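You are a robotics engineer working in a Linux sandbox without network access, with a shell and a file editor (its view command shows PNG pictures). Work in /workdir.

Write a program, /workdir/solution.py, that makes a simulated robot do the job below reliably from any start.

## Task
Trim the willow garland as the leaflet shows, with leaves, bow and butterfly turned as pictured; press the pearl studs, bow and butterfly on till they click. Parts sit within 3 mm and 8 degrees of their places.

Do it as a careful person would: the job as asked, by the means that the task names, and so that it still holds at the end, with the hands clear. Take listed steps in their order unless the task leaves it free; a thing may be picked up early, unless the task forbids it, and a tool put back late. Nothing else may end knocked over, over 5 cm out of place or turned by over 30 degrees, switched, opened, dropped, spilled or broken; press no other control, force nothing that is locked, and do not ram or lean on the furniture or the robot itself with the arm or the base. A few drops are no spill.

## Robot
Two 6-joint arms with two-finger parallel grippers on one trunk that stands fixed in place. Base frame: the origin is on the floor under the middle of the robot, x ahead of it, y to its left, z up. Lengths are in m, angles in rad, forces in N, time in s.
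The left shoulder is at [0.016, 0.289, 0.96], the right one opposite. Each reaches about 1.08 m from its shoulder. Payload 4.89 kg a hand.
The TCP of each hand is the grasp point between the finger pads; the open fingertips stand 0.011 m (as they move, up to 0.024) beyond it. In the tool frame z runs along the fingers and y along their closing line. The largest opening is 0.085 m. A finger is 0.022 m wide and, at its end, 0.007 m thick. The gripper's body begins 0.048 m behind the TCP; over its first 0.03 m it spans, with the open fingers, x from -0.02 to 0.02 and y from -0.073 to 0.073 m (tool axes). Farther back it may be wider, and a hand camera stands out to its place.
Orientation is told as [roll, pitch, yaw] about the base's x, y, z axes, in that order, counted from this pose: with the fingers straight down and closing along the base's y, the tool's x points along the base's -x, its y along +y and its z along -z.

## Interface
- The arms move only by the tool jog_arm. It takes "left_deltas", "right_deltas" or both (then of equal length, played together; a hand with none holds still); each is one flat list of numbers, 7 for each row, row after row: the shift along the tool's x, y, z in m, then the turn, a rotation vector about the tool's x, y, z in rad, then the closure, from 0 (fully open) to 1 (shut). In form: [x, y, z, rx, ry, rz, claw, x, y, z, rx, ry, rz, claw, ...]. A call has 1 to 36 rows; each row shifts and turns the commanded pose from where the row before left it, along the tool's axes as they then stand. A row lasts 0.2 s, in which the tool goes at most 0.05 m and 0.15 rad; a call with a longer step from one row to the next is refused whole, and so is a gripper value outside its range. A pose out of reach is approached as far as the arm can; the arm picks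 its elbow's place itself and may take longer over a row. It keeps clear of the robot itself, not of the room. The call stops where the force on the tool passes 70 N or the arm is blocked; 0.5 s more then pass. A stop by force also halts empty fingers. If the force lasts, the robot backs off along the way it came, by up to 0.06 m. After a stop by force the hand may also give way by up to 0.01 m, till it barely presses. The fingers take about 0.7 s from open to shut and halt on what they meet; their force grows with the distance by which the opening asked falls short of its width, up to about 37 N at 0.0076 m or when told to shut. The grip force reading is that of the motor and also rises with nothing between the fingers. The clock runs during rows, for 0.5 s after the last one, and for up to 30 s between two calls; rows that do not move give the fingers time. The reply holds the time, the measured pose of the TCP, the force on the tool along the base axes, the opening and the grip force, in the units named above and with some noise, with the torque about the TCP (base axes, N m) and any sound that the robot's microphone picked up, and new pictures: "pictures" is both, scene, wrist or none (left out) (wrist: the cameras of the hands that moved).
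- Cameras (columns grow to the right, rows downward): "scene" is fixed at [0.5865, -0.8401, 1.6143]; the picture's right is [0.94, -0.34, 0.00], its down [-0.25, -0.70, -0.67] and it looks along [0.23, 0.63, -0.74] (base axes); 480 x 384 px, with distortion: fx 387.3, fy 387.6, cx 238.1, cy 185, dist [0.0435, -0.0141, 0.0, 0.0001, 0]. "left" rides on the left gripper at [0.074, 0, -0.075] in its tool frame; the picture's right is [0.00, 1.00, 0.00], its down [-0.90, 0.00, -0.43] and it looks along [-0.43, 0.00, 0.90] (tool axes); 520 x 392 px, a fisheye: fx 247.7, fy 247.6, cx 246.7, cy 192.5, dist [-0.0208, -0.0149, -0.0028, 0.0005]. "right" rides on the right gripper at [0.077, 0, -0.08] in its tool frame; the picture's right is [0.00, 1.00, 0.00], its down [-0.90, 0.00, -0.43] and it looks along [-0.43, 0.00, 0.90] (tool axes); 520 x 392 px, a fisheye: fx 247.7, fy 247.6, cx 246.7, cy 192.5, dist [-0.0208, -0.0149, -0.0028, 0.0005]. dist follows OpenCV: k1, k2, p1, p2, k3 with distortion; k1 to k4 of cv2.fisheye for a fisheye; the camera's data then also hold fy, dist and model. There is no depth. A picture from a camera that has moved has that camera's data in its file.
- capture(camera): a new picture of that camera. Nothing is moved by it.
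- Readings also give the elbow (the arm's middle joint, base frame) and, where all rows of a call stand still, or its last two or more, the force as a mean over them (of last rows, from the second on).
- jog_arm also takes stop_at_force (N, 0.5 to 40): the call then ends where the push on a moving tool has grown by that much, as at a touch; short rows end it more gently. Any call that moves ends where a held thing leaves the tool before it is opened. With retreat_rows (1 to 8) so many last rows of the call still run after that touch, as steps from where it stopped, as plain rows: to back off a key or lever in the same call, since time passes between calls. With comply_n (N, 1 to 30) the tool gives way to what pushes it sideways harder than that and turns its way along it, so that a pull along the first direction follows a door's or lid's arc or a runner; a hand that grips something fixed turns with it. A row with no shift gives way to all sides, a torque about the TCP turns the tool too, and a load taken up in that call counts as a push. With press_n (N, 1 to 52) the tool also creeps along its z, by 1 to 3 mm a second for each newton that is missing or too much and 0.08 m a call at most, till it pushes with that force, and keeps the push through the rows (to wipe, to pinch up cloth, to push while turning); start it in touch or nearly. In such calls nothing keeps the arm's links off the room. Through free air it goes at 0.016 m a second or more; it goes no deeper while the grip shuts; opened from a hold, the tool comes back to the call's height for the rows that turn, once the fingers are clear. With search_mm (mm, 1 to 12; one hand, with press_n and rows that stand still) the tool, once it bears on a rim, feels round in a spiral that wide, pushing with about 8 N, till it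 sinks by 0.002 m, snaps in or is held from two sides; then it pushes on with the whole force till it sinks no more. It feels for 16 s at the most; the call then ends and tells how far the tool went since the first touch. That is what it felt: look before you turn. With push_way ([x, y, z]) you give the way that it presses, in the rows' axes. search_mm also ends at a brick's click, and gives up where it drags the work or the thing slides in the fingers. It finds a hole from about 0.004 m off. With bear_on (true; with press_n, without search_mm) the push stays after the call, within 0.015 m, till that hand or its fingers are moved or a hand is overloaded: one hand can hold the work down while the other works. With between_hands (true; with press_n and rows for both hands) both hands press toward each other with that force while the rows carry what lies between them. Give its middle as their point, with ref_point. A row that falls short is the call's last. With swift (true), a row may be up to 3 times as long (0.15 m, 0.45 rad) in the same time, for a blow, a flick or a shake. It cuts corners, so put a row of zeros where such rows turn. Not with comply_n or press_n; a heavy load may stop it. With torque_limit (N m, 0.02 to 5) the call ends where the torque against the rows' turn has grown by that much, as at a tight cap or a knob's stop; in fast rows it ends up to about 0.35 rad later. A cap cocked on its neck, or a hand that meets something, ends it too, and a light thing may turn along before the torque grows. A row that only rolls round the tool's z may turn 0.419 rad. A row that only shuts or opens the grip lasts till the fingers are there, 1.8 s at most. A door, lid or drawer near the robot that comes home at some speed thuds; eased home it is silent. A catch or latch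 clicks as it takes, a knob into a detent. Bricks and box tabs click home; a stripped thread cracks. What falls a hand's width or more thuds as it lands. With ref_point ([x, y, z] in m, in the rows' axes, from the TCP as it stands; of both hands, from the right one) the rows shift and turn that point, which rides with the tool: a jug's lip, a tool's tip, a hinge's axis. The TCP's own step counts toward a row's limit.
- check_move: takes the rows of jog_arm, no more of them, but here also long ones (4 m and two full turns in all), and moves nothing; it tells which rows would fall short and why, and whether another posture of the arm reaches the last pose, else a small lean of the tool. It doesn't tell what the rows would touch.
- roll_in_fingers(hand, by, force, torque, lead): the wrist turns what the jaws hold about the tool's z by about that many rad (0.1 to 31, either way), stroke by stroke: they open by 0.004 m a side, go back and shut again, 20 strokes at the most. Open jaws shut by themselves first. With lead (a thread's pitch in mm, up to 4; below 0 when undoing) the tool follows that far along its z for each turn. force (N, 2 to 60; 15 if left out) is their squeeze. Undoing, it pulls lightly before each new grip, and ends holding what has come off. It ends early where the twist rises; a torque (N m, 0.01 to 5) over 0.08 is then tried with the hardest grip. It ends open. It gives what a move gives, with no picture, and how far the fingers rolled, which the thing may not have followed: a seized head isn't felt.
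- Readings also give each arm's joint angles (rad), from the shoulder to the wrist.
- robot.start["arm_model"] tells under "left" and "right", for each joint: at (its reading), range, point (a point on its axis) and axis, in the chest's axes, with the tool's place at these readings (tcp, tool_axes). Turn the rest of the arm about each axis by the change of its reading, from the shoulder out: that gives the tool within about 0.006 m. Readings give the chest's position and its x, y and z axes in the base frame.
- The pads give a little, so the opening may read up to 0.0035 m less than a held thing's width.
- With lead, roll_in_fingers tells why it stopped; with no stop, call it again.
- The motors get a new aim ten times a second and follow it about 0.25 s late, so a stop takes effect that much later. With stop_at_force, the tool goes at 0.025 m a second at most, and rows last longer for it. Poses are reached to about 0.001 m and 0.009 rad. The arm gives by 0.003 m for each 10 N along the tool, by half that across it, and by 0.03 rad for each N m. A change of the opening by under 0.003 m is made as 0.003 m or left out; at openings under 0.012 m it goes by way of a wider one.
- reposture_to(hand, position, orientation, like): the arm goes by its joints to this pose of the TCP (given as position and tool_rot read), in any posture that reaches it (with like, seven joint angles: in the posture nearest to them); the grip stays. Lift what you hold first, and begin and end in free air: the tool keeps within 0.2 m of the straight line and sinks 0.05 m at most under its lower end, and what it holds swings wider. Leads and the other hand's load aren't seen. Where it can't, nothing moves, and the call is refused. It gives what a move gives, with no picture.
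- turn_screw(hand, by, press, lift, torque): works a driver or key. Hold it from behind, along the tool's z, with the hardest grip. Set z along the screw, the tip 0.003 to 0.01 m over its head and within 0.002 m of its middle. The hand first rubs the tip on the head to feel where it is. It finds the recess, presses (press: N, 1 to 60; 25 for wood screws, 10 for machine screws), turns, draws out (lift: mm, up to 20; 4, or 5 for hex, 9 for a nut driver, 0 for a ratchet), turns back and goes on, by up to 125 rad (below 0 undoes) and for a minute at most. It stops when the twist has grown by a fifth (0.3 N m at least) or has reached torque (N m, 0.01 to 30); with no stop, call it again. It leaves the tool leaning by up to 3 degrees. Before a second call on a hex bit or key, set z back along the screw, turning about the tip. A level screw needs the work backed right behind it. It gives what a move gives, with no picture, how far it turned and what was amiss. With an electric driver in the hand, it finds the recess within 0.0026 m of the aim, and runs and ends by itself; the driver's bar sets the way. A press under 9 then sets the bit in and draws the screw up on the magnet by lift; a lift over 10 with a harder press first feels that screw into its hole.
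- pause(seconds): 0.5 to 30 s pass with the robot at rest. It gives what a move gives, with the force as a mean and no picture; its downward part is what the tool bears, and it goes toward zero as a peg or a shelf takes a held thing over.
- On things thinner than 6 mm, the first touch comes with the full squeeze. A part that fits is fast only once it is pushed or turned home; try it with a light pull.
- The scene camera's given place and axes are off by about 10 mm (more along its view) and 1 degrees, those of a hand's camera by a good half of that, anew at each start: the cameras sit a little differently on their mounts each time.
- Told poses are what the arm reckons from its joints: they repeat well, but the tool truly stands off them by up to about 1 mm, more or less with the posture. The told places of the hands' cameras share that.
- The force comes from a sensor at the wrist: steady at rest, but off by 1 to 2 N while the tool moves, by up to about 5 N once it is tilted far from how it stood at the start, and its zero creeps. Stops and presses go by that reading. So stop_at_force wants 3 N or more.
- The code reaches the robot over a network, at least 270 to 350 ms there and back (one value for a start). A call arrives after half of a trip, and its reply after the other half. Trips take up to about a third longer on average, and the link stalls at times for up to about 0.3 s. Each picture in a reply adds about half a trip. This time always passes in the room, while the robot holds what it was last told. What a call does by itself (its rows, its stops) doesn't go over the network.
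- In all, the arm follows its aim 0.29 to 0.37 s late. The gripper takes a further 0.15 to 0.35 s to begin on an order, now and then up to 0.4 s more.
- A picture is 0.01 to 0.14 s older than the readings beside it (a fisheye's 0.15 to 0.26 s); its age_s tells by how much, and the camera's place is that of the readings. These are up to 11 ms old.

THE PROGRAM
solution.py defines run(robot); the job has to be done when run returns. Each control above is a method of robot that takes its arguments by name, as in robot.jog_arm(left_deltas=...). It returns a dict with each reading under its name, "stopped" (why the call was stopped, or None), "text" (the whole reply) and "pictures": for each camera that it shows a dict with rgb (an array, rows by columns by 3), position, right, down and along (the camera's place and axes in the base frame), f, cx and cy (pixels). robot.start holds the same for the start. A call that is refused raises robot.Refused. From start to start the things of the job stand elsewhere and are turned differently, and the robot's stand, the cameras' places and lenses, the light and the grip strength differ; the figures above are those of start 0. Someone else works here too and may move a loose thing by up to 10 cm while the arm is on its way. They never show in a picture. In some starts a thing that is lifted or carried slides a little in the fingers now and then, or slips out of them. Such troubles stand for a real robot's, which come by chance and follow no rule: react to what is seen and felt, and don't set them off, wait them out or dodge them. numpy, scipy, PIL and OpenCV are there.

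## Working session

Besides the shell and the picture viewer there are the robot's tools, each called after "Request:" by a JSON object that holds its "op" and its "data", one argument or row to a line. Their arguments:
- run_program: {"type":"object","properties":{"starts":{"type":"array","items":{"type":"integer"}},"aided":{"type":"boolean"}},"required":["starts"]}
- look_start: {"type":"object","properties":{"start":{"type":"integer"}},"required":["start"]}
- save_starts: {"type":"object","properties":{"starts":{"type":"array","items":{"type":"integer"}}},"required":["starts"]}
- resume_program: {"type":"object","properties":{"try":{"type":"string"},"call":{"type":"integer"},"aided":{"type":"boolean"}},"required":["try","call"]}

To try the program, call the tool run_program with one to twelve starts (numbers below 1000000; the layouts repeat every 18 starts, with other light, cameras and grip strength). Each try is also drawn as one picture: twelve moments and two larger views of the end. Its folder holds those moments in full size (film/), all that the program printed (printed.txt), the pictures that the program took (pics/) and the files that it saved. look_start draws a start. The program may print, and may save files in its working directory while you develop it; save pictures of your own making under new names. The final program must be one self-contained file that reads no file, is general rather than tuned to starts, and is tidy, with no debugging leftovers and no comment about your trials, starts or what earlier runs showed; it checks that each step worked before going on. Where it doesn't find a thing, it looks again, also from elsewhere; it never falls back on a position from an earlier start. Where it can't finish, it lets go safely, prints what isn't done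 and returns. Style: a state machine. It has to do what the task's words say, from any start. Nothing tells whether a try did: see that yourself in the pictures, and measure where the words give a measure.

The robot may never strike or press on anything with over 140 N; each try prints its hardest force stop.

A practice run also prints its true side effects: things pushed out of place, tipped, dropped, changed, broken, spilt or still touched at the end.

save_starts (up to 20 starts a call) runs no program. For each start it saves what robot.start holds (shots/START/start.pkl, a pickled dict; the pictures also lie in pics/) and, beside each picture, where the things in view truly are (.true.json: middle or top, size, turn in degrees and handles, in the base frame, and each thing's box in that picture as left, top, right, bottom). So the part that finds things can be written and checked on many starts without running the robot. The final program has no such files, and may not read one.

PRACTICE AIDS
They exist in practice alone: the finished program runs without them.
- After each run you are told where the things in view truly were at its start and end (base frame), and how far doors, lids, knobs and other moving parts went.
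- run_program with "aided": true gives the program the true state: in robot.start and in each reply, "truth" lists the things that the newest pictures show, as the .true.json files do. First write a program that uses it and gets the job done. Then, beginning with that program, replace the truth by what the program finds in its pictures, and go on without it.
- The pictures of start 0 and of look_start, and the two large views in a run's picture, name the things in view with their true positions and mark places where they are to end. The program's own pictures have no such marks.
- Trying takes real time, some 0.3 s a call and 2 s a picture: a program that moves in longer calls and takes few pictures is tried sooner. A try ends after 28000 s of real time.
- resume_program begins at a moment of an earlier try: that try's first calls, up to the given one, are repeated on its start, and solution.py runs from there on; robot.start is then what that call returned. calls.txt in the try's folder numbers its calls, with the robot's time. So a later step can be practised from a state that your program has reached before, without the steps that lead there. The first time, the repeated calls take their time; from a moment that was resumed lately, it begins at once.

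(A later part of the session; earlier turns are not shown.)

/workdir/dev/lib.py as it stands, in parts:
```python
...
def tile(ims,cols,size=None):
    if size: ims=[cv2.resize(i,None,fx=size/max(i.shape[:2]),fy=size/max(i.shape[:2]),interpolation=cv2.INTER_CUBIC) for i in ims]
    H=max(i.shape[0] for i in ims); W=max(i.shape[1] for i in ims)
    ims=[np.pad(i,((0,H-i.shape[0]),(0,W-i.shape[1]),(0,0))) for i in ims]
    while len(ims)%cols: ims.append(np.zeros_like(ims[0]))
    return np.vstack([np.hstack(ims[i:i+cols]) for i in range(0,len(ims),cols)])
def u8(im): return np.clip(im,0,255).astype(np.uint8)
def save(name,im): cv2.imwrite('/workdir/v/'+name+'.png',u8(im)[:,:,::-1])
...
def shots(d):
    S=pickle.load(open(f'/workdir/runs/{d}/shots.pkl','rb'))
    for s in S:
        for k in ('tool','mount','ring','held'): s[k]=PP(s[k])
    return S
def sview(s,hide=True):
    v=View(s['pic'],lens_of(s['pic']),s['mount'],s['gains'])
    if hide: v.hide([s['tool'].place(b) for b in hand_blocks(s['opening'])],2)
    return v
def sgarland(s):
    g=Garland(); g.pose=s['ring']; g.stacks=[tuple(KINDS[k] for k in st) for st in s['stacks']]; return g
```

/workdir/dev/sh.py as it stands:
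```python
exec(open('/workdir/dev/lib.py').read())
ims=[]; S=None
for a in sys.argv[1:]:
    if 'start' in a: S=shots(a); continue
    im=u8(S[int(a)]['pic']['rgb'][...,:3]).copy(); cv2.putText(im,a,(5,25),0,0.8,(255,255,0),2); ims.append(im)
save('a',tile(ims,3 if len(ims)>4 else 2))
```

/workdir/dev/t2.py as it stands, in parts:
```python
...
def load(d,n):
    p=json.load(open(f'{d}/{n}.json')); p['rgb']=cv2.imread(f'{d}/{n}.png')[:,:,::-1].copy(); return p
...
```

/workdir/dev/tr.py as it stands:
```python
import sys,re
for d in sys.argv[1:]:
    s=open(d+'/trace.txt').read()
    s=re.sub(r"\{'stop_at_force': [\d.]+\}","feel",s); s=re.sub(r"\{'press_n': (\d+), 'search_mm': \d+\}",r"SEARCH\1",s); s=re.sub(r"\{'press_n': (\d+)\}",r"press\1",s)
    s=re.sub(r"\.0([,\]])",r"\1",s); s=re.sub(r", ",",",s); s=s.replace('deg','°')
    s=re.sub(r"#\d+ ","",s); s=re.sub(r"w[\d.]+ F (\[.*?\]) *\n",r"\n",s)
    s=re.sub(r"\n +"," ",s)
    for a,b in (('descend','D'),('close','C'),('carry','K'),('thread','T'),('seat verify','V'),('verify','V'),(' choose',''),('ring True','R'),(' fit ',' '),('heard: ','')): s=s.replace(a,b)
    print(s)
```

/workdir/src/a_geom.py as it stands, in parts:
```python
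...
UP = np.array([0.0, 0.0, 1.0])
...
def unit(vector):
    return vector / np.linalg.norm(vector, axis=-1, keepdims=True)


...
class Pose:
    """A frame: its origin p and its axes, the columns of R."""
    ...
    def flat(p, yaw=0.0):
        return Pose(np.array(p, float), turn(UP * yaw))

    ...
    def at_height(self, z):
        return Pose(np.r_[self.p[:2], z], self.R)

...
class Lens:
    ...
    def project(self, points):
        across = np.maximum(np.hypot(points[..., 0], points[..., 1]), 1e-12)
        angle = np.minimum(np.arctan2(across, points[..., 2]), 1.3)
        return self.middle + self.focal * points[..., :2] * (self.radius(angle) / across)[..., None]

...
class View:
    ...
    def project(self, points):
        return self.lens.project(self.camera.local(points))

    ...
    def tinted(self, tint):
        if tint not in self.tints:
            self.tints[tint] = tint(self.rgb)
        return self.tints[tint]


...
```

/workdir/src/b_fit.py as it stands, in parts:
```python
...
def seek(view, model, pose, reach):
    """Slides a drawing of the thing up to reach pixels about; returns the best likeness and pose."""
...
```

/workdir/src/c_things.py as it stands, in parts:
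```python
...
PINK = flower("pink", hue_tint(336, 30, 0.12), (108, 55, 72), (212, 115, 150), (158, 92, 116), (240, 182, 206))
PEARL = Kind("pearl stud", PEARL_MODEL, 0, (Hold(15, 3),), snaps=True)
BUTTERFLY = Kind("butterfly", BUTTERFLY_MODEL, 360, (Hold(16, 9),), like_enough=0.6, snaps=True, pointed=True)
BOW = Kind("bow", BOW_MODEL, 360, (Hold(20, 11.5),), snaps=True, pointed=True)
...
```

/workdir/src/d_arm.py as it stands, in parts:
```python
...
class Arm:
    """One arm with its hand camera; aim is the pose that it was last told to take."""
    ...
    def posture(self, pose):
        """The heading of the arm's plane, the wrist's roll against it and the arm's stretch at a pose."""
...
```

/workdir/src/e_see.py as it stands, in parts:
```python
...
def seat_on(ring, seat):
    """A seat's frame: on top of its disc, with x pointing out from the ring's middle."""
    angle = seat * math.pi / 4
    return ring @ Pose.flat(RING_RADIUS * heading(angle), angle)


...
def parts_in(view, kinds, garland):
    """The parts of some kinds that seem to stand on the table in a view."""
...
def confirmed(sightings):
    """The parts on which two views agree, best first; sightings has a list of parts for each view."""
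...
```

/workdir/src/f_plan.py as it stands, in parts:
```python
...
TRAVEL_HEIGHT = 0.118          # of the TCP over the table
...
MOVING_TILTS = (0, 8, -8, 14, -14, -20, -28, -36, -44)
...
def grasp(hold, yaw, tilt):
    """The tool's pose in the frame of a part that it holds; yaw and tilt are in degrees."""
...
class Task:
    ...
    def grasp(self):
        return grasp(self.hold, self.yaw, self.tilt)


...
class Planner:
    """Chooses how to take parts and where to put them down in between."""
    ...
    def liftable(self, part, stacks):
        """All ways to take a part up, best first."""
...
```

View /workdir/v/a.png

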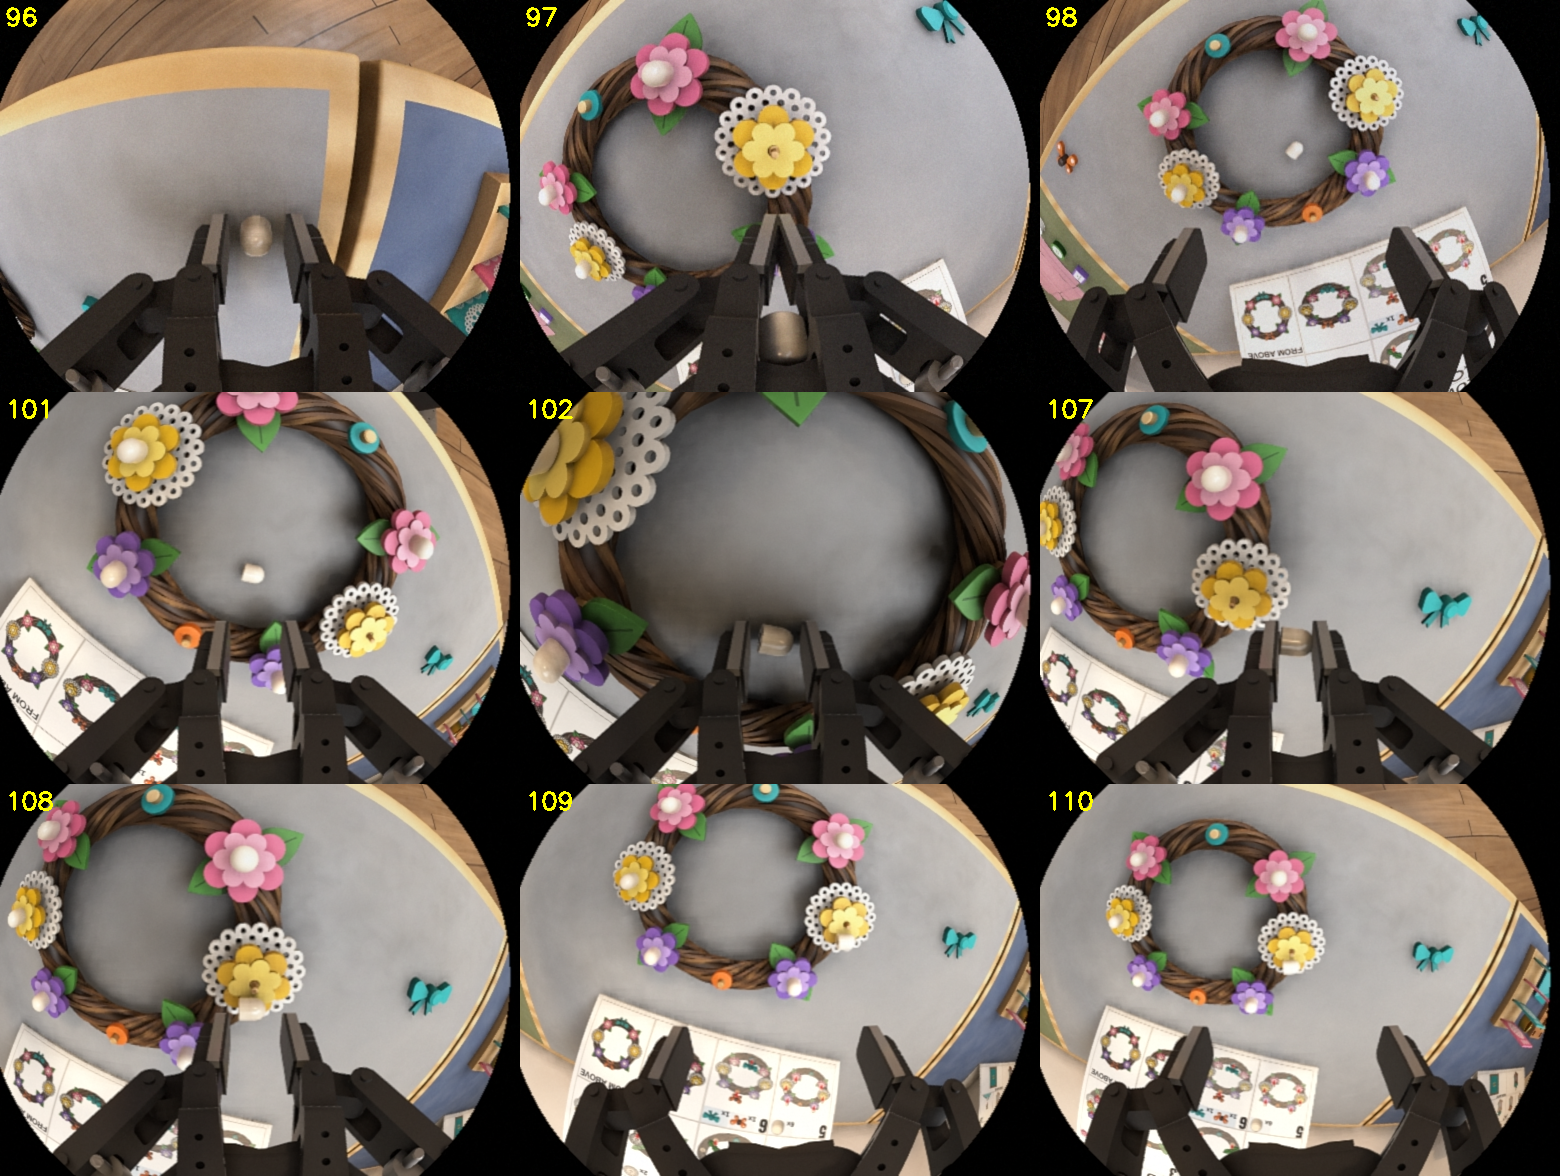

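```bash
cd /workdir; python dev/tr.py runs/010_start47 | cut -c1-500 | sed -n '1p;9,30p'; python dev/tr.py runs/010_start50 | cut -c1-900 | tail -5;  python dev/tr.py runs/010_start52 | cut -c1-500 | tail -9
```

```text
  find_ring calibrate (829.3,-59.1,774.3) (0,0,0.0) [] {'leaf pair': 2,'lace frill': 1,'purple flower': 1,'yellow flower': 1,'pink flower': 1,'pearl stud': 3,'bow': 1} calibrate (829.8,-58.4,774.1) (3.9,2.4,0.8) [('lace',0.71)] {}
== 348s left purple flower (711.1,291.2) seat 1 yaw 300 tilt 8 spin 0 cost 0.7 s53 0.96 (-0.6,0.2) -3.7° D feel z23.4  s54 0.95 (-0.1,0.2) 0.0° C K s55 hand 0.97 x-0.1 z0.0 p-0.2 y0.1 s55 R 3 (0.1,-0.0) -0.2° T feel h0.1 (0.3,0.5)  V s56 R 4 (0.1,-0.3) -0.1° s56 0.97 (-0.2,0.3) 0.3°
== 376s left pink flower (708.8,97.5) seat 3 yaw 300 tilt 0 spin -120 cost 0.1 s57 0.94 (-0.6,0.2) -3.0° D feel z22.7  s58 0.94 (0.2,0.0) -0.2° C K s59 hand 0.94 x0.2 z0.0 p-0.4 y-0.1 s59 R 4 (-0.4,0.2) 0.1° T feel h-0.2 (0.2,0.1)  V s60 ring False 1 (0,0.0) 0.0° s60 0.91 (-0.2,0.2) -0.1°
== 409s right purple flower (949,-289.0) seat 7 yaw 300 tilt 0 spin -240 cost 0.3 s61 0.94 (-0.3,-0.2) 4.1° D feel z22.2  s62 0.94 (0.1,0.2) -0.1° C K s63 hand 0.97 x-0.0 z0.0 p0.1 y0.1 s63 R 3 (0.1,-1.1) -0.2° T feel h0.2 (-0,0.2) w47.2 F [-0,-0,2] touch V s64 R 4 (-0.3,0.2) 0.1° s64 0.96 (0.1,-0.0) 0.2°
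== 438s right yellow flower (774.7,-518.8) seat 6 yaw 0 tilt 0 spin 60 cost 0.0 s65 0.93 (-0.1,0.6) 1.7° D feel z22.7  s66 0.93 (0.2,0.2) -0.1° C K s67 hand 0.96 x-0.1 z0.0 p0.3 y-0.0 s67 R 3 (0.1,-0.3) 0.1° T feel h0.4 (-0.3,0.4)  V s68 R 4 (-0.1,-0.0) 0.1° s68 0.97 (-0.4,-0.0) -0.5° !! no pink flower was found within reach survey !! no pink flower was found within reach survey !! no pink flower was found within reach give_up finish
end 530s

== 306s left leaf pair (602.9,326.4) seat 1 yaw 180 tilt 0 spin -180 cost 0.3 s65 0.98 (0.3,0.4) 3.8° D feel z25.8  s66 0.98 (-0.1,-0.0) -0.0° C K s67 hand 0.97 x0.9 z0.0 p0.0 y0.4 s67 R 4 (0.6,-0.6) -0.0° T feel h-0.3 (-0.2,-0.3)  V s68 R 5 (-0.7,-0.2) 0.1° s68 0.91 (0.1,-0.2) -0.3°
== 335s left lace frill (950.1,448.6) seat 2 yaw 0 tilt 0 spin 240 cost 0.0 s69 0.87 (-0.1,-0.3) -1.7° D feel z28.9  s70 0.87 (-0,0.1) -0.0° C K s71 hand 0.91 x0.0 z0.0 p0.0 y0.2 s71 R 5 (0.4,0.7) 0.0° T feel h21.5 (0.9,0.8) w19.6 F [-0,0,1] touch press8 h21.1 (1.4,0.6)  SEARCH8 h-1.5 (0.2,0.9)  V s72 R 4 (0.9,1.8) 0.7° s72 0.16 (-0.9,2.1) 1.5° !! the lace frill does not sit on its seat search_near
== 395s right lace frill (770.4,-460.1) seat 6 yaw 330 tilt 0 spin -240 cost 0.0 s76 0.86 (0.2,-0.5) -1.4° D feel z27.8  s77 0.84 (0.2,0.1) -0.0° C K s78 hand 0.83 x0.2 z0.0 p-0.3 y-0.1 s78 R 5 (-0.8,-0.4) -0.2° T feel h-0.2 (-0.5,-0.3)  V s79 R 6 (-0.3,-0.3) -0.0° s79 0.76 (0.2,-0.1) -0.1° !! no lace frill was found within reach survey !! no lace frill was found within reach survey !! no lace frill was found within reach give_up finish
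end 544s

== 795s right butterfly (888.3,-274.3) seat 0 yaw 10 tilt 8 spin 0 cost 0.7 s113 0.48 (2.3,-0.5) -0.3° !! the butterfly is not where it was search_near
== 806s right butterfly (888.5,-274.1) seat 0 yaw 10 tilt 8 spin 0 cost 0.7 s117 0.45 (2.6,-0.7) 0.0° !! the butterfly is not where it was search_near
== 817s right butterfly (888.7,-274.4) seat 0 yaw 10 tilt 8 spin 0 cost 0.7 s121 0.47 (2.1,-0.5) -0.8° !! the butterfly is not where it was search_near
== 827s right butterfly (888.5,-274.5) seat 0 yaw 10 tilt 8 spin 0 cost 0.7 s125 0.45 (2.3,-0.7) -0.3° !! the butterfly is not where it was search_near
== 839s right butterfly (888.8,-274.3) seat 0 yaw 10 tilt 8 spin 0 cost 0.7 s129 0.46 (2,-0.5) -0.4° !! the butterfly is not where it was search_near
== 850s right butterfly (888.4,-274.3) seat 0 yaw 10 tilt 8 spin 0 cost 0.7 s133 0.46 (1.7,-0.6) -0.1° !! the butterfly is not where it was search_near
== 860s right butterfly (888.4,-274.1) seat 0 yaw 10 tilt 8 spin 0 cost 0.7 s137 0.46 (1.8,-0.5) -0.3° !! the butterfly is not where it was give_up finish
end 867s
```

```bash
cd /workdir; python dev/sh.py 010_start50 71 72 73 010_start52 113 114 115 010_start47 69 72 75
```

```text
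(no output)
```

View /workdir/v/a.png

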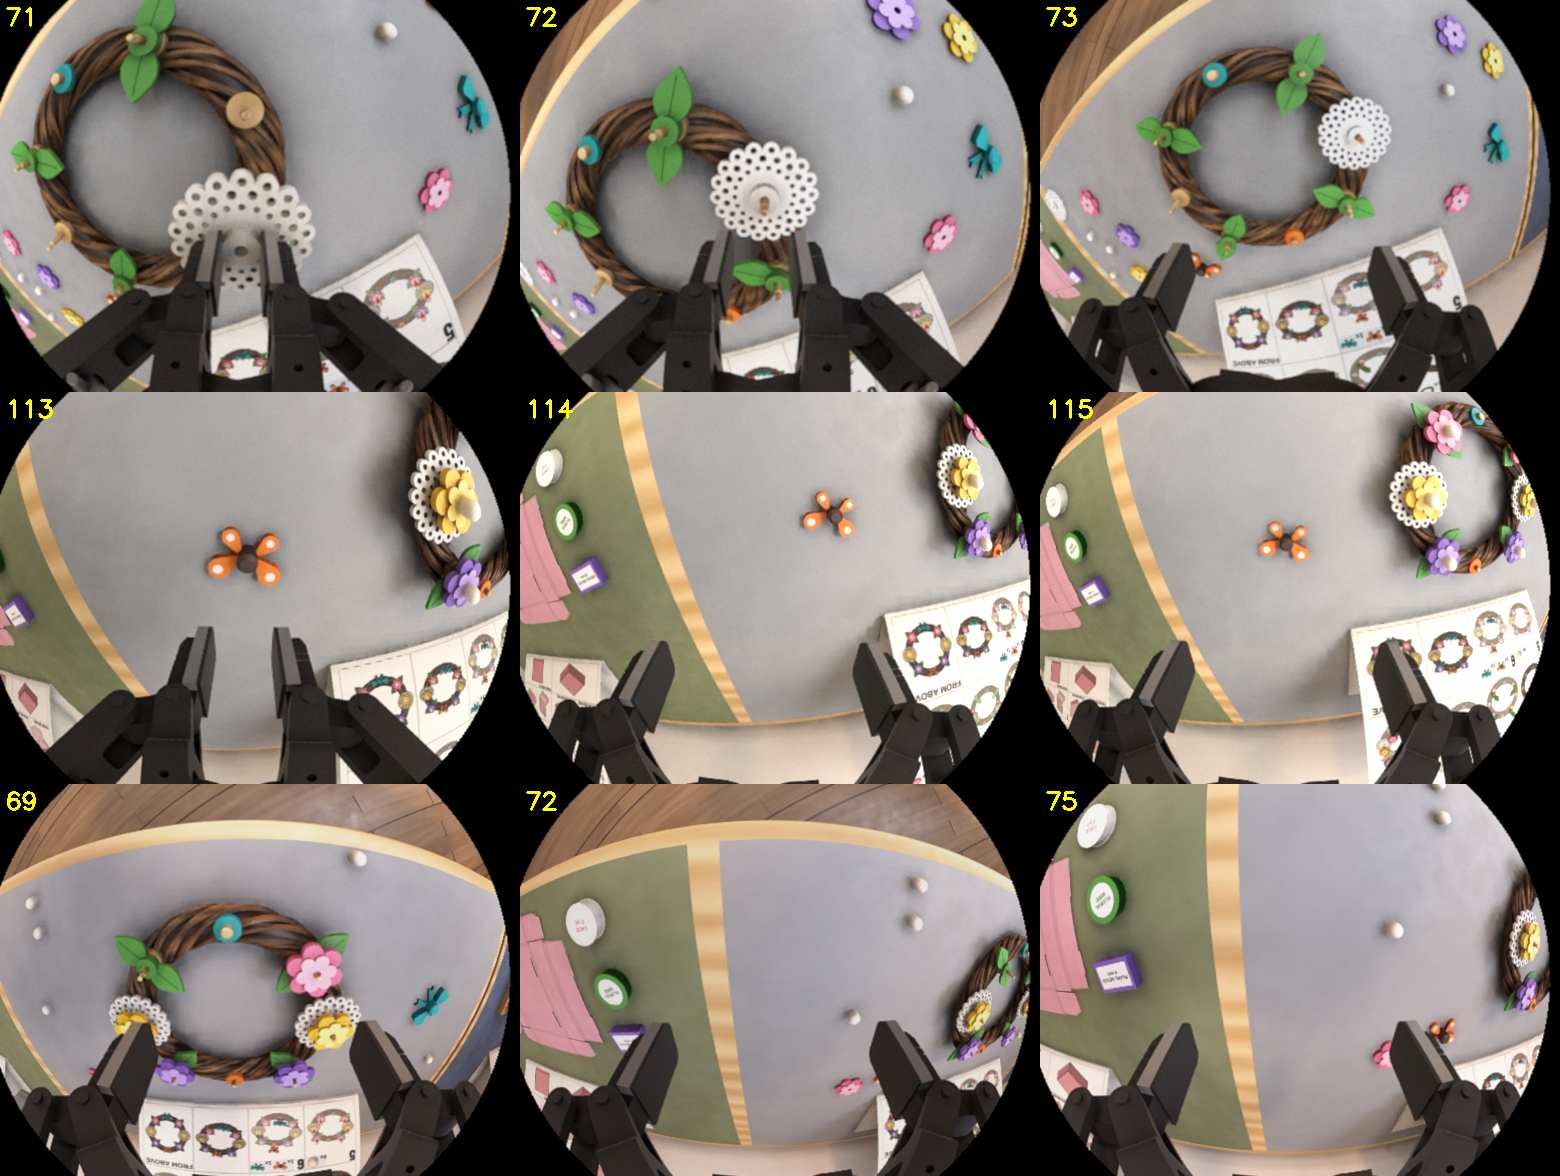

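```bash
cd /workdir; cat > dev/t20.py <<'E'
exec(open('/workdir/dev/lib.py').read())
S=shots('010_start52'); s=S[113]; v=sview(s); P=Pose(*s['task']['pose'])
print(s['gains'], math.degrees(P.yaw))
for yaw in range(0,360,17):
    l,p=seek(v,BUTTERFLY.model,Pose.flat(P.p,math.radians(yaw)),20); print(yaw,round(l,2),end='; ')
c=v.project(P.p).astype(int); w=(slice(c[1]-50,c[1]+50),slice(c[0]-50,c[0]+50))
h=cv2.cvtColor(v.rgb[w],cv2.COLOR_RGB2HSV); m=(h[...,1]>0.5)&(h[...,2]>170); print(np.percentile(h[m],[10,50,90],axis=0))
t=v.tinted(BUTTERFLY.model.tint)[w]
save('a',tile([u8(v.rgb[w]),u8(np.dstack([t]*3)*255)],2,400))
E
python dev/t20.py; cat dev/t17.py | head -40
```

```text
[0.962 1.    1.05 ] -9.057559756869182
0 0.53; 17 0.34; 34 0.23; 51 0.24; 68 0.45; 85 0.23; 102 0.23; 119 0.34; 136 0.55; 153 0.41; 170 0.43; 187 0.36; 204 0.5; 221 0.36; 238 0.22; 255 0.27; 272 0.4; 289 0.25; 306 0.23; 323 0.33; 340 0.45; 357 0.71; [[ 22.681   0.578 189.612]
 [ 24.04    0.697 222.337]
 [ 24.954   0.763 231.   ]]
exec(open('/workdir/dev/lib.py').read())
cal={**pickle.load(open('dev/cal_1.pkl','rb')),**pickle.load(open('dev/cal_7.pkl','rb'))}
for n in map(int,sys.argv[1:]):
    V=[v for v in loadrun(f'runs/007_start{n}',cal) if v.tag=='survey']; t0=time.time()
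    g=Garland(); g.pose=Pose(*cal[n,'right'][2:])
    f=f'dev/parts_{n}.pkl'
    if not os.path.exists(f):
        P=confirmed([parts_in(v,KINDS,g) for v in V]); pickle.dump([(KINDS.index(p.kind),p.pose.p,p.pose.R,p.likeness) for p in P],open(f,'wb'))
    P=[Part(KINDS[k],Pose(p,R),l) for k,p,R,l in pickle.load(open(f,'rb'))]
    need=collections.Counter(k for s in STEPS for k in s.values())
    print(n,'found',[sum(p.kind is k for p in P) for k in KINDS],'%.0fs'%(time.time()-t0)); t0=time.time()
    P=[p for k in KINDS for p in [q for q in P if q.kind is k][:need[k]]]
    class R: start=pickle.load(open(f'/workdir/shots/{n}/start.pkl','rb'))
    arms=[Arm(R,h) for h in ('right','left')]; pl=Planner(arms,g,P); pl.table_views=V
    pl.table_points=[p.pose.p for p in P]+[seat_on(g.pose,s).p for s in range(8)]; busy=arms[1]; o=[]
    for it in range(40):
        step=next((i for i in range(5) if any(len(g.stacks[s])<len(stacks_after(i)[s]) for s in range(8))),None)
        if step is None: break
        wanted={s:k for s,k in STEPS[step].items() if g.stacks[s]!=stacks_after(step)[s]}
        t=pl.next_task(step,wanted,busy)
        if t is None: o.append('STUCK %s'%{s:k.name for s,k in wanted.items()}); break
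        busy=t.arm
        if t.seat is None:
            o.append('[%s %s t%d %.2f,%.2f>%.2f,%.2f]'%(t.arm.name[0],t.part.kind.name[:4],t.tilt,*t.part.pose.p[:2],*t.spot[:2])); t.part.shifted=True; t.part.pose=Pose.flat(t.spot,math.radians(t.spin))
        else:
            o.append('%s%d%s'%(t.arm.name[0],t.seat,'t%d'%t.tilt if t.tilt else '')+('(%.1f)'%t.cost if t.cost>1.5 else '')); P.remove(t.part); g.stacks[t.seat]+=(t.part.kind,)
    print('  ',*o,'%.0fs'%(time.time()-t0))
```

View /workdir/v/a.png

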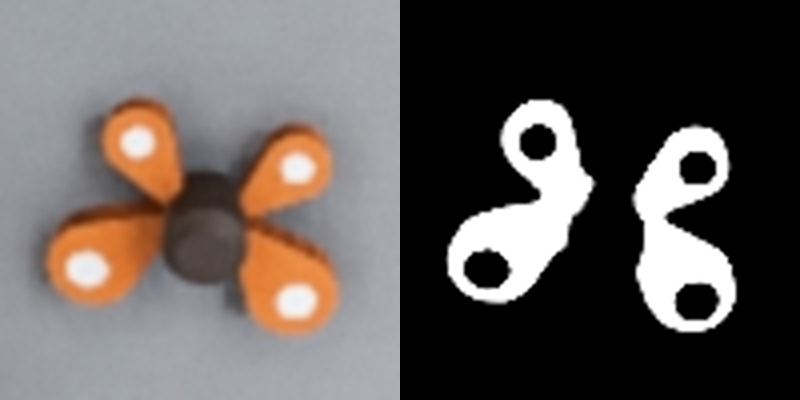

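```bash
cd /workdir; cat > dev/t21.py <<'E'
exec(open('/workdir/dev/lib.py').read())
S=shots('010_start47'); print([(i,s['state']) for i,s in enumerate(S) if s['state'] in('calibrate','survey','find_ring')][-30:][::5])
g=sgarland(S[68]); V=[sview(s) for s in S[7:13]+S[19:25]]
for v,s in zip(V,S[7:13]+S[19:25]): print(s['state'],s['hand'],v.camera.p)
P=confirmed([parts_in(v,[PINK,BUTTERFLY,PEARL,BOW],g) for v in V])
for p in P: print(p.kind.name,p.pose.p,math.degrees(p.pose.yaw),p.likeness)
class R: start=pickle.load(open(f'/workdir/shots/11/start.pkl','rb'))
arms=[Arm(R,h) for h in ('right','left')]; pl=Planner(arms,g,P); pl.table_views=V
pl.table_points=[p.pose.p for p in P]+[seat_on(g.pose,s).p for s in range(8)]
p=[p for p in P if p.kind is PINK and p.pose.p[0]>1][0]
L=pl.liftable(p,g.stacks); print([(t.arm.name,t.hold.width,t.yaw,t.tilt,round(t.cost,2)) for t in L[:8]])
for tilt in MOVING_TILTS:
  for hold in PINK.holds:
    print(tilt,hold.width,[(y,np.round(arms[0].posture((p.pose@grasp(hold,y,tilt)).at_height(g.table+TRAVEL_HEIGHT))[1:],2).tolist()) for y in hold.yaws])
E
python dev/t21.py 2>&1 | cut -c1-250; python dev/tr.py runs/010_start47 | cut -c1-110 | sed -n '2,9p'
```

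```text
[(15, 'calibrate'), (20, 'calibrate'), (69, 'survey'), (74, 'survey'), (79, 'survey'), (84, 'survey')]
calibrate right [ 0.701 -0.128  1.016]
calibrate right [ 0.739 -0.324  1.017]
calibrate right [ 0.776 -0.521  1.014]
calibrate right [ 0.906 -0.491  1.017]
calibrate right [ 0.888 -0.296  1.018]
calibrate right [ 0.84  -0.102  1.016]
calibrate left [ 0.678 -0.044  1.03 ]
calibrate left [0.638 0.153 1.03 ]
calibrate left [0.601 0.349 1.031]
calibrate left [0.748 0.378 1.031]
calibrate left [0.785 0.181 1.029]
calibrate left [0.792 0.001 1.029]
pearl stud [ 0.899 -0.348  0.74 ] 0.0 0.9727823138237
pink flower [0.709 0.097 0.74 ] -3.033911018572997 0.9689739346504211
pearl stud [0.915 0.225 0.74 ] 0.0 0.9634597301483154
bow [0.783 0.224 0.74 ] -119.25684768939257 0.9621933698654175
pearl stud [ 0.767 -0.322  0.74 ] 0.0 0.9590505361557007
pearl stud [0.638 0.025 0.74 ] 0.0 0.9589900970458984
pearl stud [0.896 0.324 0.74 ] 0.0 0.9485000371932983
pink flower [ 1.057 -0.283  0.74 ] 43.225374764977985 0.9450911283493042
pearl stud [ 0.727 -0.332  0.74 ] 0.0 0.9216804504394531
butterfly [ 1.015 -0.218  0.74 ] 17.439740234811804 0.8796401619911194
[]
0 47.2 [(0, [0.75, 0.91]), (60, [1.8, 0.91]), (120, [2.85, 0.91]), (180, [-2.39, 0.91]), (240, [-1.34, 0.91]), (300, [-0.3, 0.91])]
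0 52 [(30, [1.28, 0.91]), (90, [2.32, 0.91]), (150, [-2.91, 0.91]), (210, [-1.87, 0.91]), (270, [-0.82, 0.91]), (330, [0.23, 0.91])]
8 47.2 [(0, [0.77, 0.88]), (60, [1.84, 0.91]), (120, [2.86, 0.94]), (180, [-2.42, 0.94]), (240, [-1.38, 0.91]), (300, [-0.3, 0.87])]
8 52 [(30, [1.31, 0.89]), (90, [2.35, 0.93]), (150, [-2.92, 0.95]), (210, [-1.9, 0.92]), (270, [-0.84, 0.89]), (330, [0.23, 0.87])]
-8 47.2 [(0, [0.72, 0.94]), (60, [1.76, 0.91]), (120, [2.84, 0.87]), (180, [-2.37, 0.88]), (240, [-1.3, 0.91]), (300, [-0.28, 0.94])]
-8 52 [(30, [1.24, 0.92]), (90, [2.3, 0.89]), (150, [-2.91, 0.87]), (210, [-1.83, 0.89]), (270, [-0.79, 0.93]), (330, [0.22, 0.95])]
14 47.2 [(0, [0.78, 0.86]), (60, [1.87, 0.92]), (120, [2.87, 0.97]), (180, [-2.45, 0.96]), (240, [-1.4, 0.9]), (300, [-0.31, 0.85])]
14 52 [(30, [1.33, 0.88]), (90, [2.38, 0.95]), (150, [-2.93, 0.97]), (210, [-1.93, 0.94]), (270, [-0.85, 0.87]), (330, [0.24, 0.85])]
-14 47.2 [(0, [0.7, 0.96]), (60, [1.74, 0.9]), (120, [2.84, 0.85]), (180, [-2.36, 0.86]), (240, [-1.27, 0.92]), (300, [-0.27, 0.97])]
-14 52 [(30, [1.21, 0.94]), (90, [2.29, 0.87]), (150, [-2.91, 0.85]), (210, [-1.81, 0.88]), (270, [-0.76, 0.95]), (330, [0.21, 0.97])]
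-20 47.2 [(0, [0.66, 0.99]), (60, [1.72, 0.9]), (120, [2.84, 0.83]), (180, [-2.35, 0.83]), (240, [-1.24, 0.92]), (300, [-0.26, 1.0])]
-20 52 [(30, [1.17, 0.95]), (90, [2.29, 0.86]), (150, [-2.91, 0.82]), (210, [-1.8, 0.87]), (270, [-0.73, 0.96]), (330, [0.2, 1.0])]
-28 47.2 [(0, [0.61, 1.02]), (60, [1.69, 0.9]), (120, [2.84, 0.8]), (180, [-2.36, 0.81]), (240, [-1.18, 0.93]), (300, [-0.23, 1.04])]
-28 52 [(30, [1.12, 0.96]), (90, [2.29, 0.84]), (150, [-2.91, 0.79]), (210, [-1.77, 0.86]), (270, [-0.68, 0.99]), (330, [0.18, 1.04])]
-36 47.2 [(0, [0.56, 1.05]), (60, [1.66, 0.9]), (120, [2.86, 0.78]), (180, [-2.38, 0.79]), (240, [-1.12, 0.94]), (300, [-0.21, 1.07])]
-36 52 [(30, [1.06, 0.98]), (90, [2.31, 0.83]), (150, [-2.92, 0.77]), (210, [-1.75, 0.85]), (270, [-0.62, 1.01]), (330, [0.16, 1.08])]
-44 47.2 [(0, [0.49, 1.08]), (60, [1.64, 0.9]), (120, [2.88, 0.76]), (180, [-2.41, 0.77]), (240, [-1.04, 0.94]), (300, [-0.18, 1.1])]
-44 52 [(30, [0.98, 1.0]), (90, [2.34, 0.82]), (150, [-2.94, 0.75]), (210, [-1.73, 0.84]), (270, [-0.55, 1.04]), (330, [0.14, 1.11])]
== 116s left leaf pair (631,229.0) seat 3 yaw 180 tilt 0 spin 0 cost 0.2 s25 0.98 (0.5,0.6) 6.1° D feel z25.4 
== 165s right leaf pair (663,149.6) seat 1 yaw 0 tilt 8 spin 0 cost 0.9 s29 0.98 (-0.3,-0.1) -0.4° D feel z26.
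== 196s right leaf pair (789.4,-430.6) seat 7 yaw 180 tilt 0 spin -180 cost 0.3 s33 0.99 (0.1,0.2) 2.2° D feel
== 227s right leaf pair (706.8,-282.5) seat 5 yaw 0 tilt 0 spin 180 cost 0.1 s37 0.98 (0.1,0.3) 5.5° D feel z2
== 257s right lace frill (960.2,-472.6) seat 6 yaw 330 tilt 0 spin -240 cost 0.1 s41 0.90 (-0.3,0.0) -1.4° D f
== 290s left lace frill (1012.9,324.2) seat 2 yaw 0 tilt 14 spin 240 cost 1.2 s45 0.84 (-0.3,0.1) 0.4° D feel 
== 319s left yellow flower (733.7,392.7) seat 2 yaw 0 tilt 0 spin 240 cost 0.0 s49 0.96 (-0.1,-0.1) -6.2° D fe
== 348s left purple flower (711.1,291.2) seat 1 yaw 300 tilt 8 spin 0 cost 0.7 s53 0.96 (-0.6,0.2) -3.7° D fee
```

```bash
cd /workdir; for n in 36 37 39 40 41 42 44 46 47 50 52; do echo "--- $n"; python dev/tr.py runs/010_start$n | grep -A1 '!!' | grep -v '^--' | cut -c1-330 | head -6; done 2>&1 | cut -c1-330 | head -50; grep -l "slipped" runs/*/printed.txt
```

```text
--- 36
== 314s right lace frill (954.4,-532.6) seat 6 yaw 320 tilt 0 spin -240 cost 0.1 s48 0.87 (0.2,-0.4) 1.9° D feel z28.3  s49 0.86 (0,0.1) -0.0° C K {'pictures': 'wrist'} h56.0 (108.1,-240.0) w0.0 F [0,0,-1] the held thing left the tool lost !! the lace frill slipped out search_near
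== 336s right lace frill (954.5,-526.3) seat 6 yaw 340 tilt 0 spin -260 cost 0.1 s54 0.90 (0.1,-0.2) -0.4° D feel z28.9  s55 0.87 (0,0.4) -0.1° C K s56 hand 0.88 x0.1 z0.0 p0.1 y0.0 s56 R 6 (-1.1,0.7) -0.0° T feel h-0.2 (0.1,-0.4)  V s57 R 6 (-0,-0.2) -0.1° s57 0.85 (-0.4,0.3) -0.1°
--- 37
== 169s right leaf pair (603.9,279.3) seat 3 yaw 0 tilt 0 spin 180 cost 0.2 s39 0.97 (-0.9,-0.1) 7.2° D feel z25.2  s40 0.00 (0,0.0) 0.0° !! the fingers did not come down round the leaf pair
== 181s right leaf pair (603.9,279.3) seat 3 yaw 0 tilt 0 spin 180 cost 0.2 !! the leaf pair is not where it was search_near
== 191s right leaf pair (718.9,-364.9) seat 7 yaw 180 tilt 0 spin -180 cost 0.3 s45 0.99 (0,-0.2) -1.0° D feel z25.5  s46 0.98 (0,-0.2) -0.1° C K s47 hand 0.98 x0.9 z0.0 p0.2 y0.2 s47 R 4 (0.5,-0.1) 0.1° T feel h0.1 (0.5,-0.4)  V s48 R 5 (0.2,0.0) 0.0° s48 0.93 (0,-0.2) -0.3°
--- 39
--- 40
== 335s right purple flower (726.4,139.9) seat 1 yaw 0 tilt 0 spin 300 cost 0.1 s53 0.95 (-0.1,-0.2) -3.4° D feel z22.8  s54 0.00 (-0,-0.0) 0.0° !! the fingers did not come down round the purple flower
== 347s right purple flower (726.3,139.7) seat 1 yaw 0 tilt 0 spin 300 cost 0.1 !! the purple flower is not where it was search_near
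== 355s right purple flower (1044,-404.6) seat None yaw 210 tilt -20 spin -190 cost 0.3 s59 0.93 (-0.3,0.4) -3.0° D feel z23.9  s60 0.93 (0,-0.1) -0.0° C set_down feel h0.1 (0.7,-0.0) w52.1 F [1,-2,1] touch
--- 41
== 344s right purple flower (844.9,-373.9) seat 7 yaw 0 tilt 0 spin 60 cost 0.0 s53 0.94 (-0.2,-0.2) -5.5° D feel z22.2  s54 0.94 (0,-0.0) -0.2° C K {'pictures': 'wrist'} h50.3 (-3.3,-108.5) w0.0 F [0,-0,-1] the held thing left the tool lost !! the purple flower slipped out search_near
== 367s right purple flower (847.7,-372.4) seat 7 yaw 0 tilt 0 spin 60 cost 0.0 s59 0.93 (-0.3,-0.1) 5.9° D feel z22.4  s60 0.93 (-0.1,-0.4) 0.1° C K s61 hand 0.97 x-0.1 z0.0 p0.2 y-0.1 s61 R 5 (-0.2,-0.0) 0.1° T feel h0.4 (-0.1,-0.2) w47.3 F [-0,-0,1] touch V s62 R 4 (-0.1,0.1) 0.1° s62 0.94 (-0.1,0.4) -0.3°
--- 42
--- 44
--- 46
--- 47
== 438s right yellow flower (774.7,-518.8) seat 6 yaw 0 tilt 0 spin 60 cost 0.0 s65 0.93 (-0.1,0.6) 1.7° D feel z22.7  s66 0.93 (0.2,0.2) -0.1° C K s67 hand 0.96 x-0.1 z0.0 p0.3 y-0.0 s67 R 3 (0.1,-0.3) 0.1° T feel h0.4 (-0.3,0.4)  V s68 R 4 (-0.1,-0.0) 0.1° s68 0.97 (-0.4,-0.0) -0.5° !! no pink flower was found within reach sur
end 530s
--- 50
== 335s left lace frill (950.1,448.6) seat 2 yaw 0 tilt 0 spin 240 cost 0.0 s69 0.87 (-0.1,-0.3) -1.7° D feel z28.9  s70 0.87 (-0,0.1) -0.0° C K s71 hand 0.91 x0.0 z0.0 p0.0 y0.2 s71 R 5 (0.4,0.7) 0.0° T feel h21.5 (0.9,0.8) w19.6 F [-0,0,1] touch press8 h21.1 (1.4,0.6)  SEARCH8 h-1.5 (0.2,0.9)  V s72 R 4 (0.9,1.8) 0.7° s72 0.16
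== 395s right lace frill (770.4,-460.1) seat 6 yaw 330 tilt 0 spin -240 cost 0.0 s76 0.86 (0.2,-0.5) -1.4° D feel z27.8  s77 0.84 (0.2,0.1) -0.0° C K s78 hand 0.83 x0.2 z0.0 p-0.3 y-0.1 s78 R 5 (-0.8,-0.4) -0.2° T feel h-0.2 (-0.5,-0.3)  V s79 R 6 (-0.3,-0.3) -0.0° s79 0.76 (0.2,-0.1) -0.1° !! no lace frill was found within reac
end 544s
--- 52
== 402s right purple flower (952.8,-183.1) seat 7 yaw 0 tilt 8 spin 60 cost 0.7 s59 0.96 (-0.2,-0.5) -2.0° D feel z23.3  s60 0.00 (0,-0.0) 0.0° !! the fingers did not come down round the purple flower
== 413s right purple flower (953.3,-183.1) seat 7 yaw 0 tilt 8 spin 60 cost 0.7 !! the purple flower is not where it was search_near
== 422s right purple flower (861.8,-208.2) seat 7 yaw 300 tilt 0 spin -240 cost 0.0 s65 0.95 (0.1,0.2) -0.1° D feel z22.0  s66 0.95 (0.1,0.0) -0.1° C K s67 hand 0.95 x0.5 z0.0 p-0.1 y1.0 s67 R 5 (0,0.4) 0.1° T feel h0.3 (-0.5,-0.0)  V s68 R 4 (-0.6,0.3) -0.1° s68 0.96 (-0.6,-0.3) 0.2°
== 774s right butterfly (888.6,-274.4) seat 0 yaw 10 tilt 8 spin 0 cost 0.7 s105 0.44 (2.4,-0.5) -0.3° !! the butterfly is not where it was search_near
== 785s right butterfly (888.5,-274.4) seat 0 yaw 10 tilt 8 spin 0 cost 0.7 s109 0.46 (2.2,-0.4) -0.0° !! the butterfly is not where it was search_near
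== 795s right butterfly (888.3,-274.3) seat 0 yaw 10 tilt 8 spin 0 cost 0.7 s113 0.48 (2.3,-0.5) -0.3° !! the butterfly is not where it was search_near
runs/010_start36/printed.txt
runs/010_start41/printed.txt
runs/010_start43/printed.txt
```

```bash
cd /workdir; cat > dev/st.py <<'E'
import sys,re,glob,collections
for d in sys.argv[1:]:
    s=open(d+'/trace.txt').read(); o=[]
    for blk in s.split('== ')[1:]:
        name=blk.split()[2][:4]; tags=[]
        for m in re.finditer(r"s(\d+) hand (\S+) x(\S+) z(\S+) p(\S+) y(\S+)",blk):
            i,l,x,z,p,y=map(float,m.groups())
            if abs(x)>1.8 or abs(p)>2 or abs(y)>2.5 or l<0.55: tags.append('s%d:%.2f x%.1f z%.1f p%.1f y%.1f'%(i,l,x,z,p,y))
        n=blk.count('search_mm')
        if n: tags.append('S%d'%n)
        if 'thumb' in blk: tags.append('THUMB')
        if 'straighten' in blk: tags.append('STR')
        if re.search(r"carry\n.*\n.*ring False",blk): tags.append('NORING')
        for m in re.finditer(r"ring True \d+ \((\S+),(\S+)\) (\S+)deg",blk):
            if max(abs(float(m.group(1))),abs(float(m.group(2))))>2.5: tags.append('R(%s,%s)'%m.groups()[:2])
        tags+=['!'+re.sub(r'the |pearl stud|leaf pair|lace frill|\w+ flower','',t)[:28] for t in re.findall(r"!! (.*)",blk)]
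        if 'Traceback' in blk: tags.append('EXC')
        if tags: o.append(name+'['+' '.join(tags)+']')
    print(d.split('/')[-1],re.findall(r"end (\d+s)",s),open(d+'/printed.txt').read().strip().split('\n')[-1][:60],'|',' '.join(o)[:700])
E
python dev/st.py runs/010_start*
```

```text
010_start36 ['807s'] The garland is trimmed. | leaf[s33:0.96 x-2.5 z2.7 p4.9 y-0.1 S1 STR] leaf[s38:0.97 x-0.7 z1.1 p-2.4 y-0.4] leaf[s42:0.93 x-0.6 z0.7 p3.7 y-0.1] lace[! slipped out] pear[s88:1.00 x-2.7 z0.0 p0.0 y0.0 S1] pear[S1]
010_start37 ['840s'] The garland is trimmed. | leaf[!fingers did not come down ro] leaf[! is not where it was] lace[s67:0.81 x-0.0 z0.0 p-0.0 y-6.3] pear[S1] pear[S1] butt[S1 STR]
010_start39 ['813s'] The garland is trimmed. | pear[S1] pear[S1] pear[S1] butt[S1 STR]
010_start40 ['784s'] The garland is trimmed. | lace[s47:0.87 x-0.2 z0.0 p0.3 y-8.4] purp[!fingers did not come down ro] purp[! is not where it was] pear[S1]
010_start41 ['816s'] The garland is trimmed. | lace[s47:0.90 x0.2 z0.0 p0.1 y7.1] purp[! slipped out] pear[S1] pear[S1]
010_start42 ['793s'] The garland is trimmed. | pear[S1] pear[S1] pear[S1]
010_start43 ['974s'] Not done: pearl stud on seat 2, butterfly on seat 0, bow on  | pear[S1] pear[S1] pear[S1] pear[! slipped out] pear[!fingers did not close on ] pear[!fingers did not close on ] pear[S1 THUMB ! does not sit on its seat !no  was found within reach !no  was found within reach]
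010_start44 ['839s'] The garland is trimmed. | yell[s51:0.96 x3.7 z-0.3 p1.9 y0.4] pink[S1] yell[s69:0.93 x-2.5 z0.0 p0.0 y-0.4] pear[S1] pear[S1] pear[S1] pear[S1] butt[s107:0.21 x-12.3 z2.9 p14.4 y11.5 S1 STR]
010_start46 ['766s'] The garland is trimmed. | leaf[s27:0.98 x2.2 z0.0 p-0.2 y-0.2] pear[S1] pear[S1]
010_start47 ['530s'] Not done: pink flower on seat 5, pearl stud on seat 1, pearl | leaf[s27:0.95 x0.1 z1.0 p-2.9 y0.2] lace[s43:0.85 x0.2 z0.0 p-0.1 y-6.7] yell[!no  was found within reach !no  was found within reach !no  was found within reach]
010_start50 ['544s'] Not done: lace frill on seat 2, purple flower on seat 1, yel | lace[S1 ! does not sit on its seat] lace[!no  was found within reach !no  was found within reach !no  was found within reach]
010_start52 ['867s'] Not done: butterfly on seat 0, bow on seat 4 | lace[s45:0.84 x-0.3 z0.0 p0.1 y2.9] purp[!fingers did not come down ro] purp[! is not where it was] pear[S1] pear[S1] pear[S1] pear[S1] butt[!butterfly is not where it wa] butt[!butterfly is not where it wa] butt[!butterfly is not where it wa] butt[!butterfly is not where it wa] butt[!butterfly is not where it wa] butt[!butterfly is not where it wa] butt[!butterfly is not where it wa] butt[!butterfly is not where it wa] butt[!butterfly is not where it wa]
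```

```bash
cd /workdir; cat > dev/t22.py <<'E'
exec(open('/workdir/dev/lib.py').read())
rows=collections.defaultdict(list)
for d in sys.argv[1:]:
    s=open(d+'/trace.txt').read(); S=shots(d.split('/')[-1])
    for blk in s.split('== ')[1:]:
        w=blk.split(); name=w[2]
        if name not in('pearl','butterfly','bow') or 'snap' not in blk: continue
        m=re.search(r"s(\d+) hand (\S+) x(\S+)",blk); i=int(m.group(1)); T=S[i]['tool']
        y=T.R[:,1]; x=np.cross(y,UP); x=unit(x)
        L=re.findall(r"#\d+ (\{.*?\}) h(\S+) \((\S+),(\S+)\)",blk)
        k=[j for j,l in enumerate(L) if 'search' in l[0]]
        first=L[0]; j=k[0] if k else 0
        o=np.array([float(L[j][2]),float(L[j][3]),0]); f=np.array([float(first[2]),float(first[3]),0])
        rows[name].append((d[-2:],w[1][0],float(m.group(3)),float(first[1]),bool(k),f@x,f@y,o@x,o@y))
    del S
for n,r in rows.items():
    print(n,len(r))
    for e in r:
        if e[4]: print('  %s %s inhand %.1f h%.1f first (%.1f,%.1f) found (%.1f,%.1f)'%(e[:4]+e[5:]))
    print('  direct:',' '.join('%s%.1f'%(e[1],e[2]) for e in r if not e[4]))
E
python dev/t22.py runs/010_start*
```

```text
pearl 59
  36 r inhand -2.7 h8.5 first (0.7,0.5) found (-2.5,1.4)
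  36 l inhand 0.6 h9.0 first (0.1,-0.9) found (0.9,-0.5)
  37 l inhand -0.2 h8.5 first (0.7,-0.6) found (-1.4,-0.2)
  37 r inhand 0.6 h8.5 first (0.3,1.1) found (1.1,-1.3)
  39 r inhand 0.0 h8.2 first (-0.1,-0.4) found (-0.6,-0.8)
  39 l inhand -0.6 h8.8 first (0.2,0.3) found (0.5,-0.0)
  39 l inhand -0.2 h7.7 first (0.6,0.4) found (0.2,0.5)
  40 r inhand -0.3 h8.1 first (-0.3,0.0) found (-1.4,0.5)
  41 l inhand -0.9 h8.0 first (0.4,0.1) found (0.1,-0.6)
  41 r inhand 0.2 h7.9 first (0.1,0.1) found (0.2,0.5)
  42 r inhand -0.4 h7.9 first (0.2,-0.5) found (0.7,-0.6)
  42 r inhand -0.2 h8.6 first (0.8,0.5) found (-1.7,1.1)
  42 l inhand -0.1 h7.5 first (0.1,0.1) found (0.1,-0.1)
  43 r inhand 0.7 h7.8 first (0.2,0.0) found (0.8,0.3)
  43 r inhand 0.9 h8.6 first (-0.6,0.5) found (-1.6,-0.4)
  43 r inhand -1.0 h8.9 first (0.4,0.3) found (-1.9,-0.9)
  44 r inhand -0.3 h7.9 first (-0.2,0.5) found (-0.0,-0.1)
  44 r inhand -0.5 h8.8 first (0.5,-0.8) found (-0.4,1.3)
  44 l inhand -0.3 h8.5 first (-0.2,-0.3) found (-1.6,1.2)
  44 l inhand -0.1 h8.1 first (0.2,0.2) found (0.4,0.4)
  46 r inhand 0.1 h8.4 first (0.5,-0.1) found (0.3,-0.1)
  46 r inhand 0.3 h7.8 first (0.4,0.2) found (0.6,-0.1)
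  52 l inhand -0.1 h8.8 first (-0.1,-0.3) found (0.5,0.3)
  52 l inhand -0.5 h7.7 first (0.3,0.7) found (-0.0,0.3)
  52 r inhand -0.9 h8.3 first (-0.1,-0.6) found (-0.6,1.0)
  52 r inhand 0.1 h8.4 first (0.4,-0.2) found (-0.1,0.0)
  direct: l0.3 r0.2 r0.2 r-0.4 l0.3 l0.1 r0.7 r0.4 r0.3 r0.6 l-0.0 l0.4 l0.3 l-0.0 r-0.6 r0.4 l0.3 l0.5 r-0.6 r0.3 r0.7 r0.2 l-0.0 r0.1 l-0.7 r0.6 r0.2 l0.2 l0.3 r-0.3 r0.5 l0.3 r0.1
bow 8
  direct: l0.2 l0.3 l0.2 l0.0 l0.3 l-0.0 l-0.0 l-1.5
butterfly 8
  37 r inhand 0.2 h8.2 first (0.1,-0.8) found (0.9,-1.4)
  39 r inhand 0.4 h8.0 first (0.2,0.2) found (0.3,0.3)
  44 r inhand -0.5 h8.2 first (-0.0,0.6) found (0.6,0.7)
  direct: r-0.0 r-0.1 r-0.0 r-0.1 r-0.2
```

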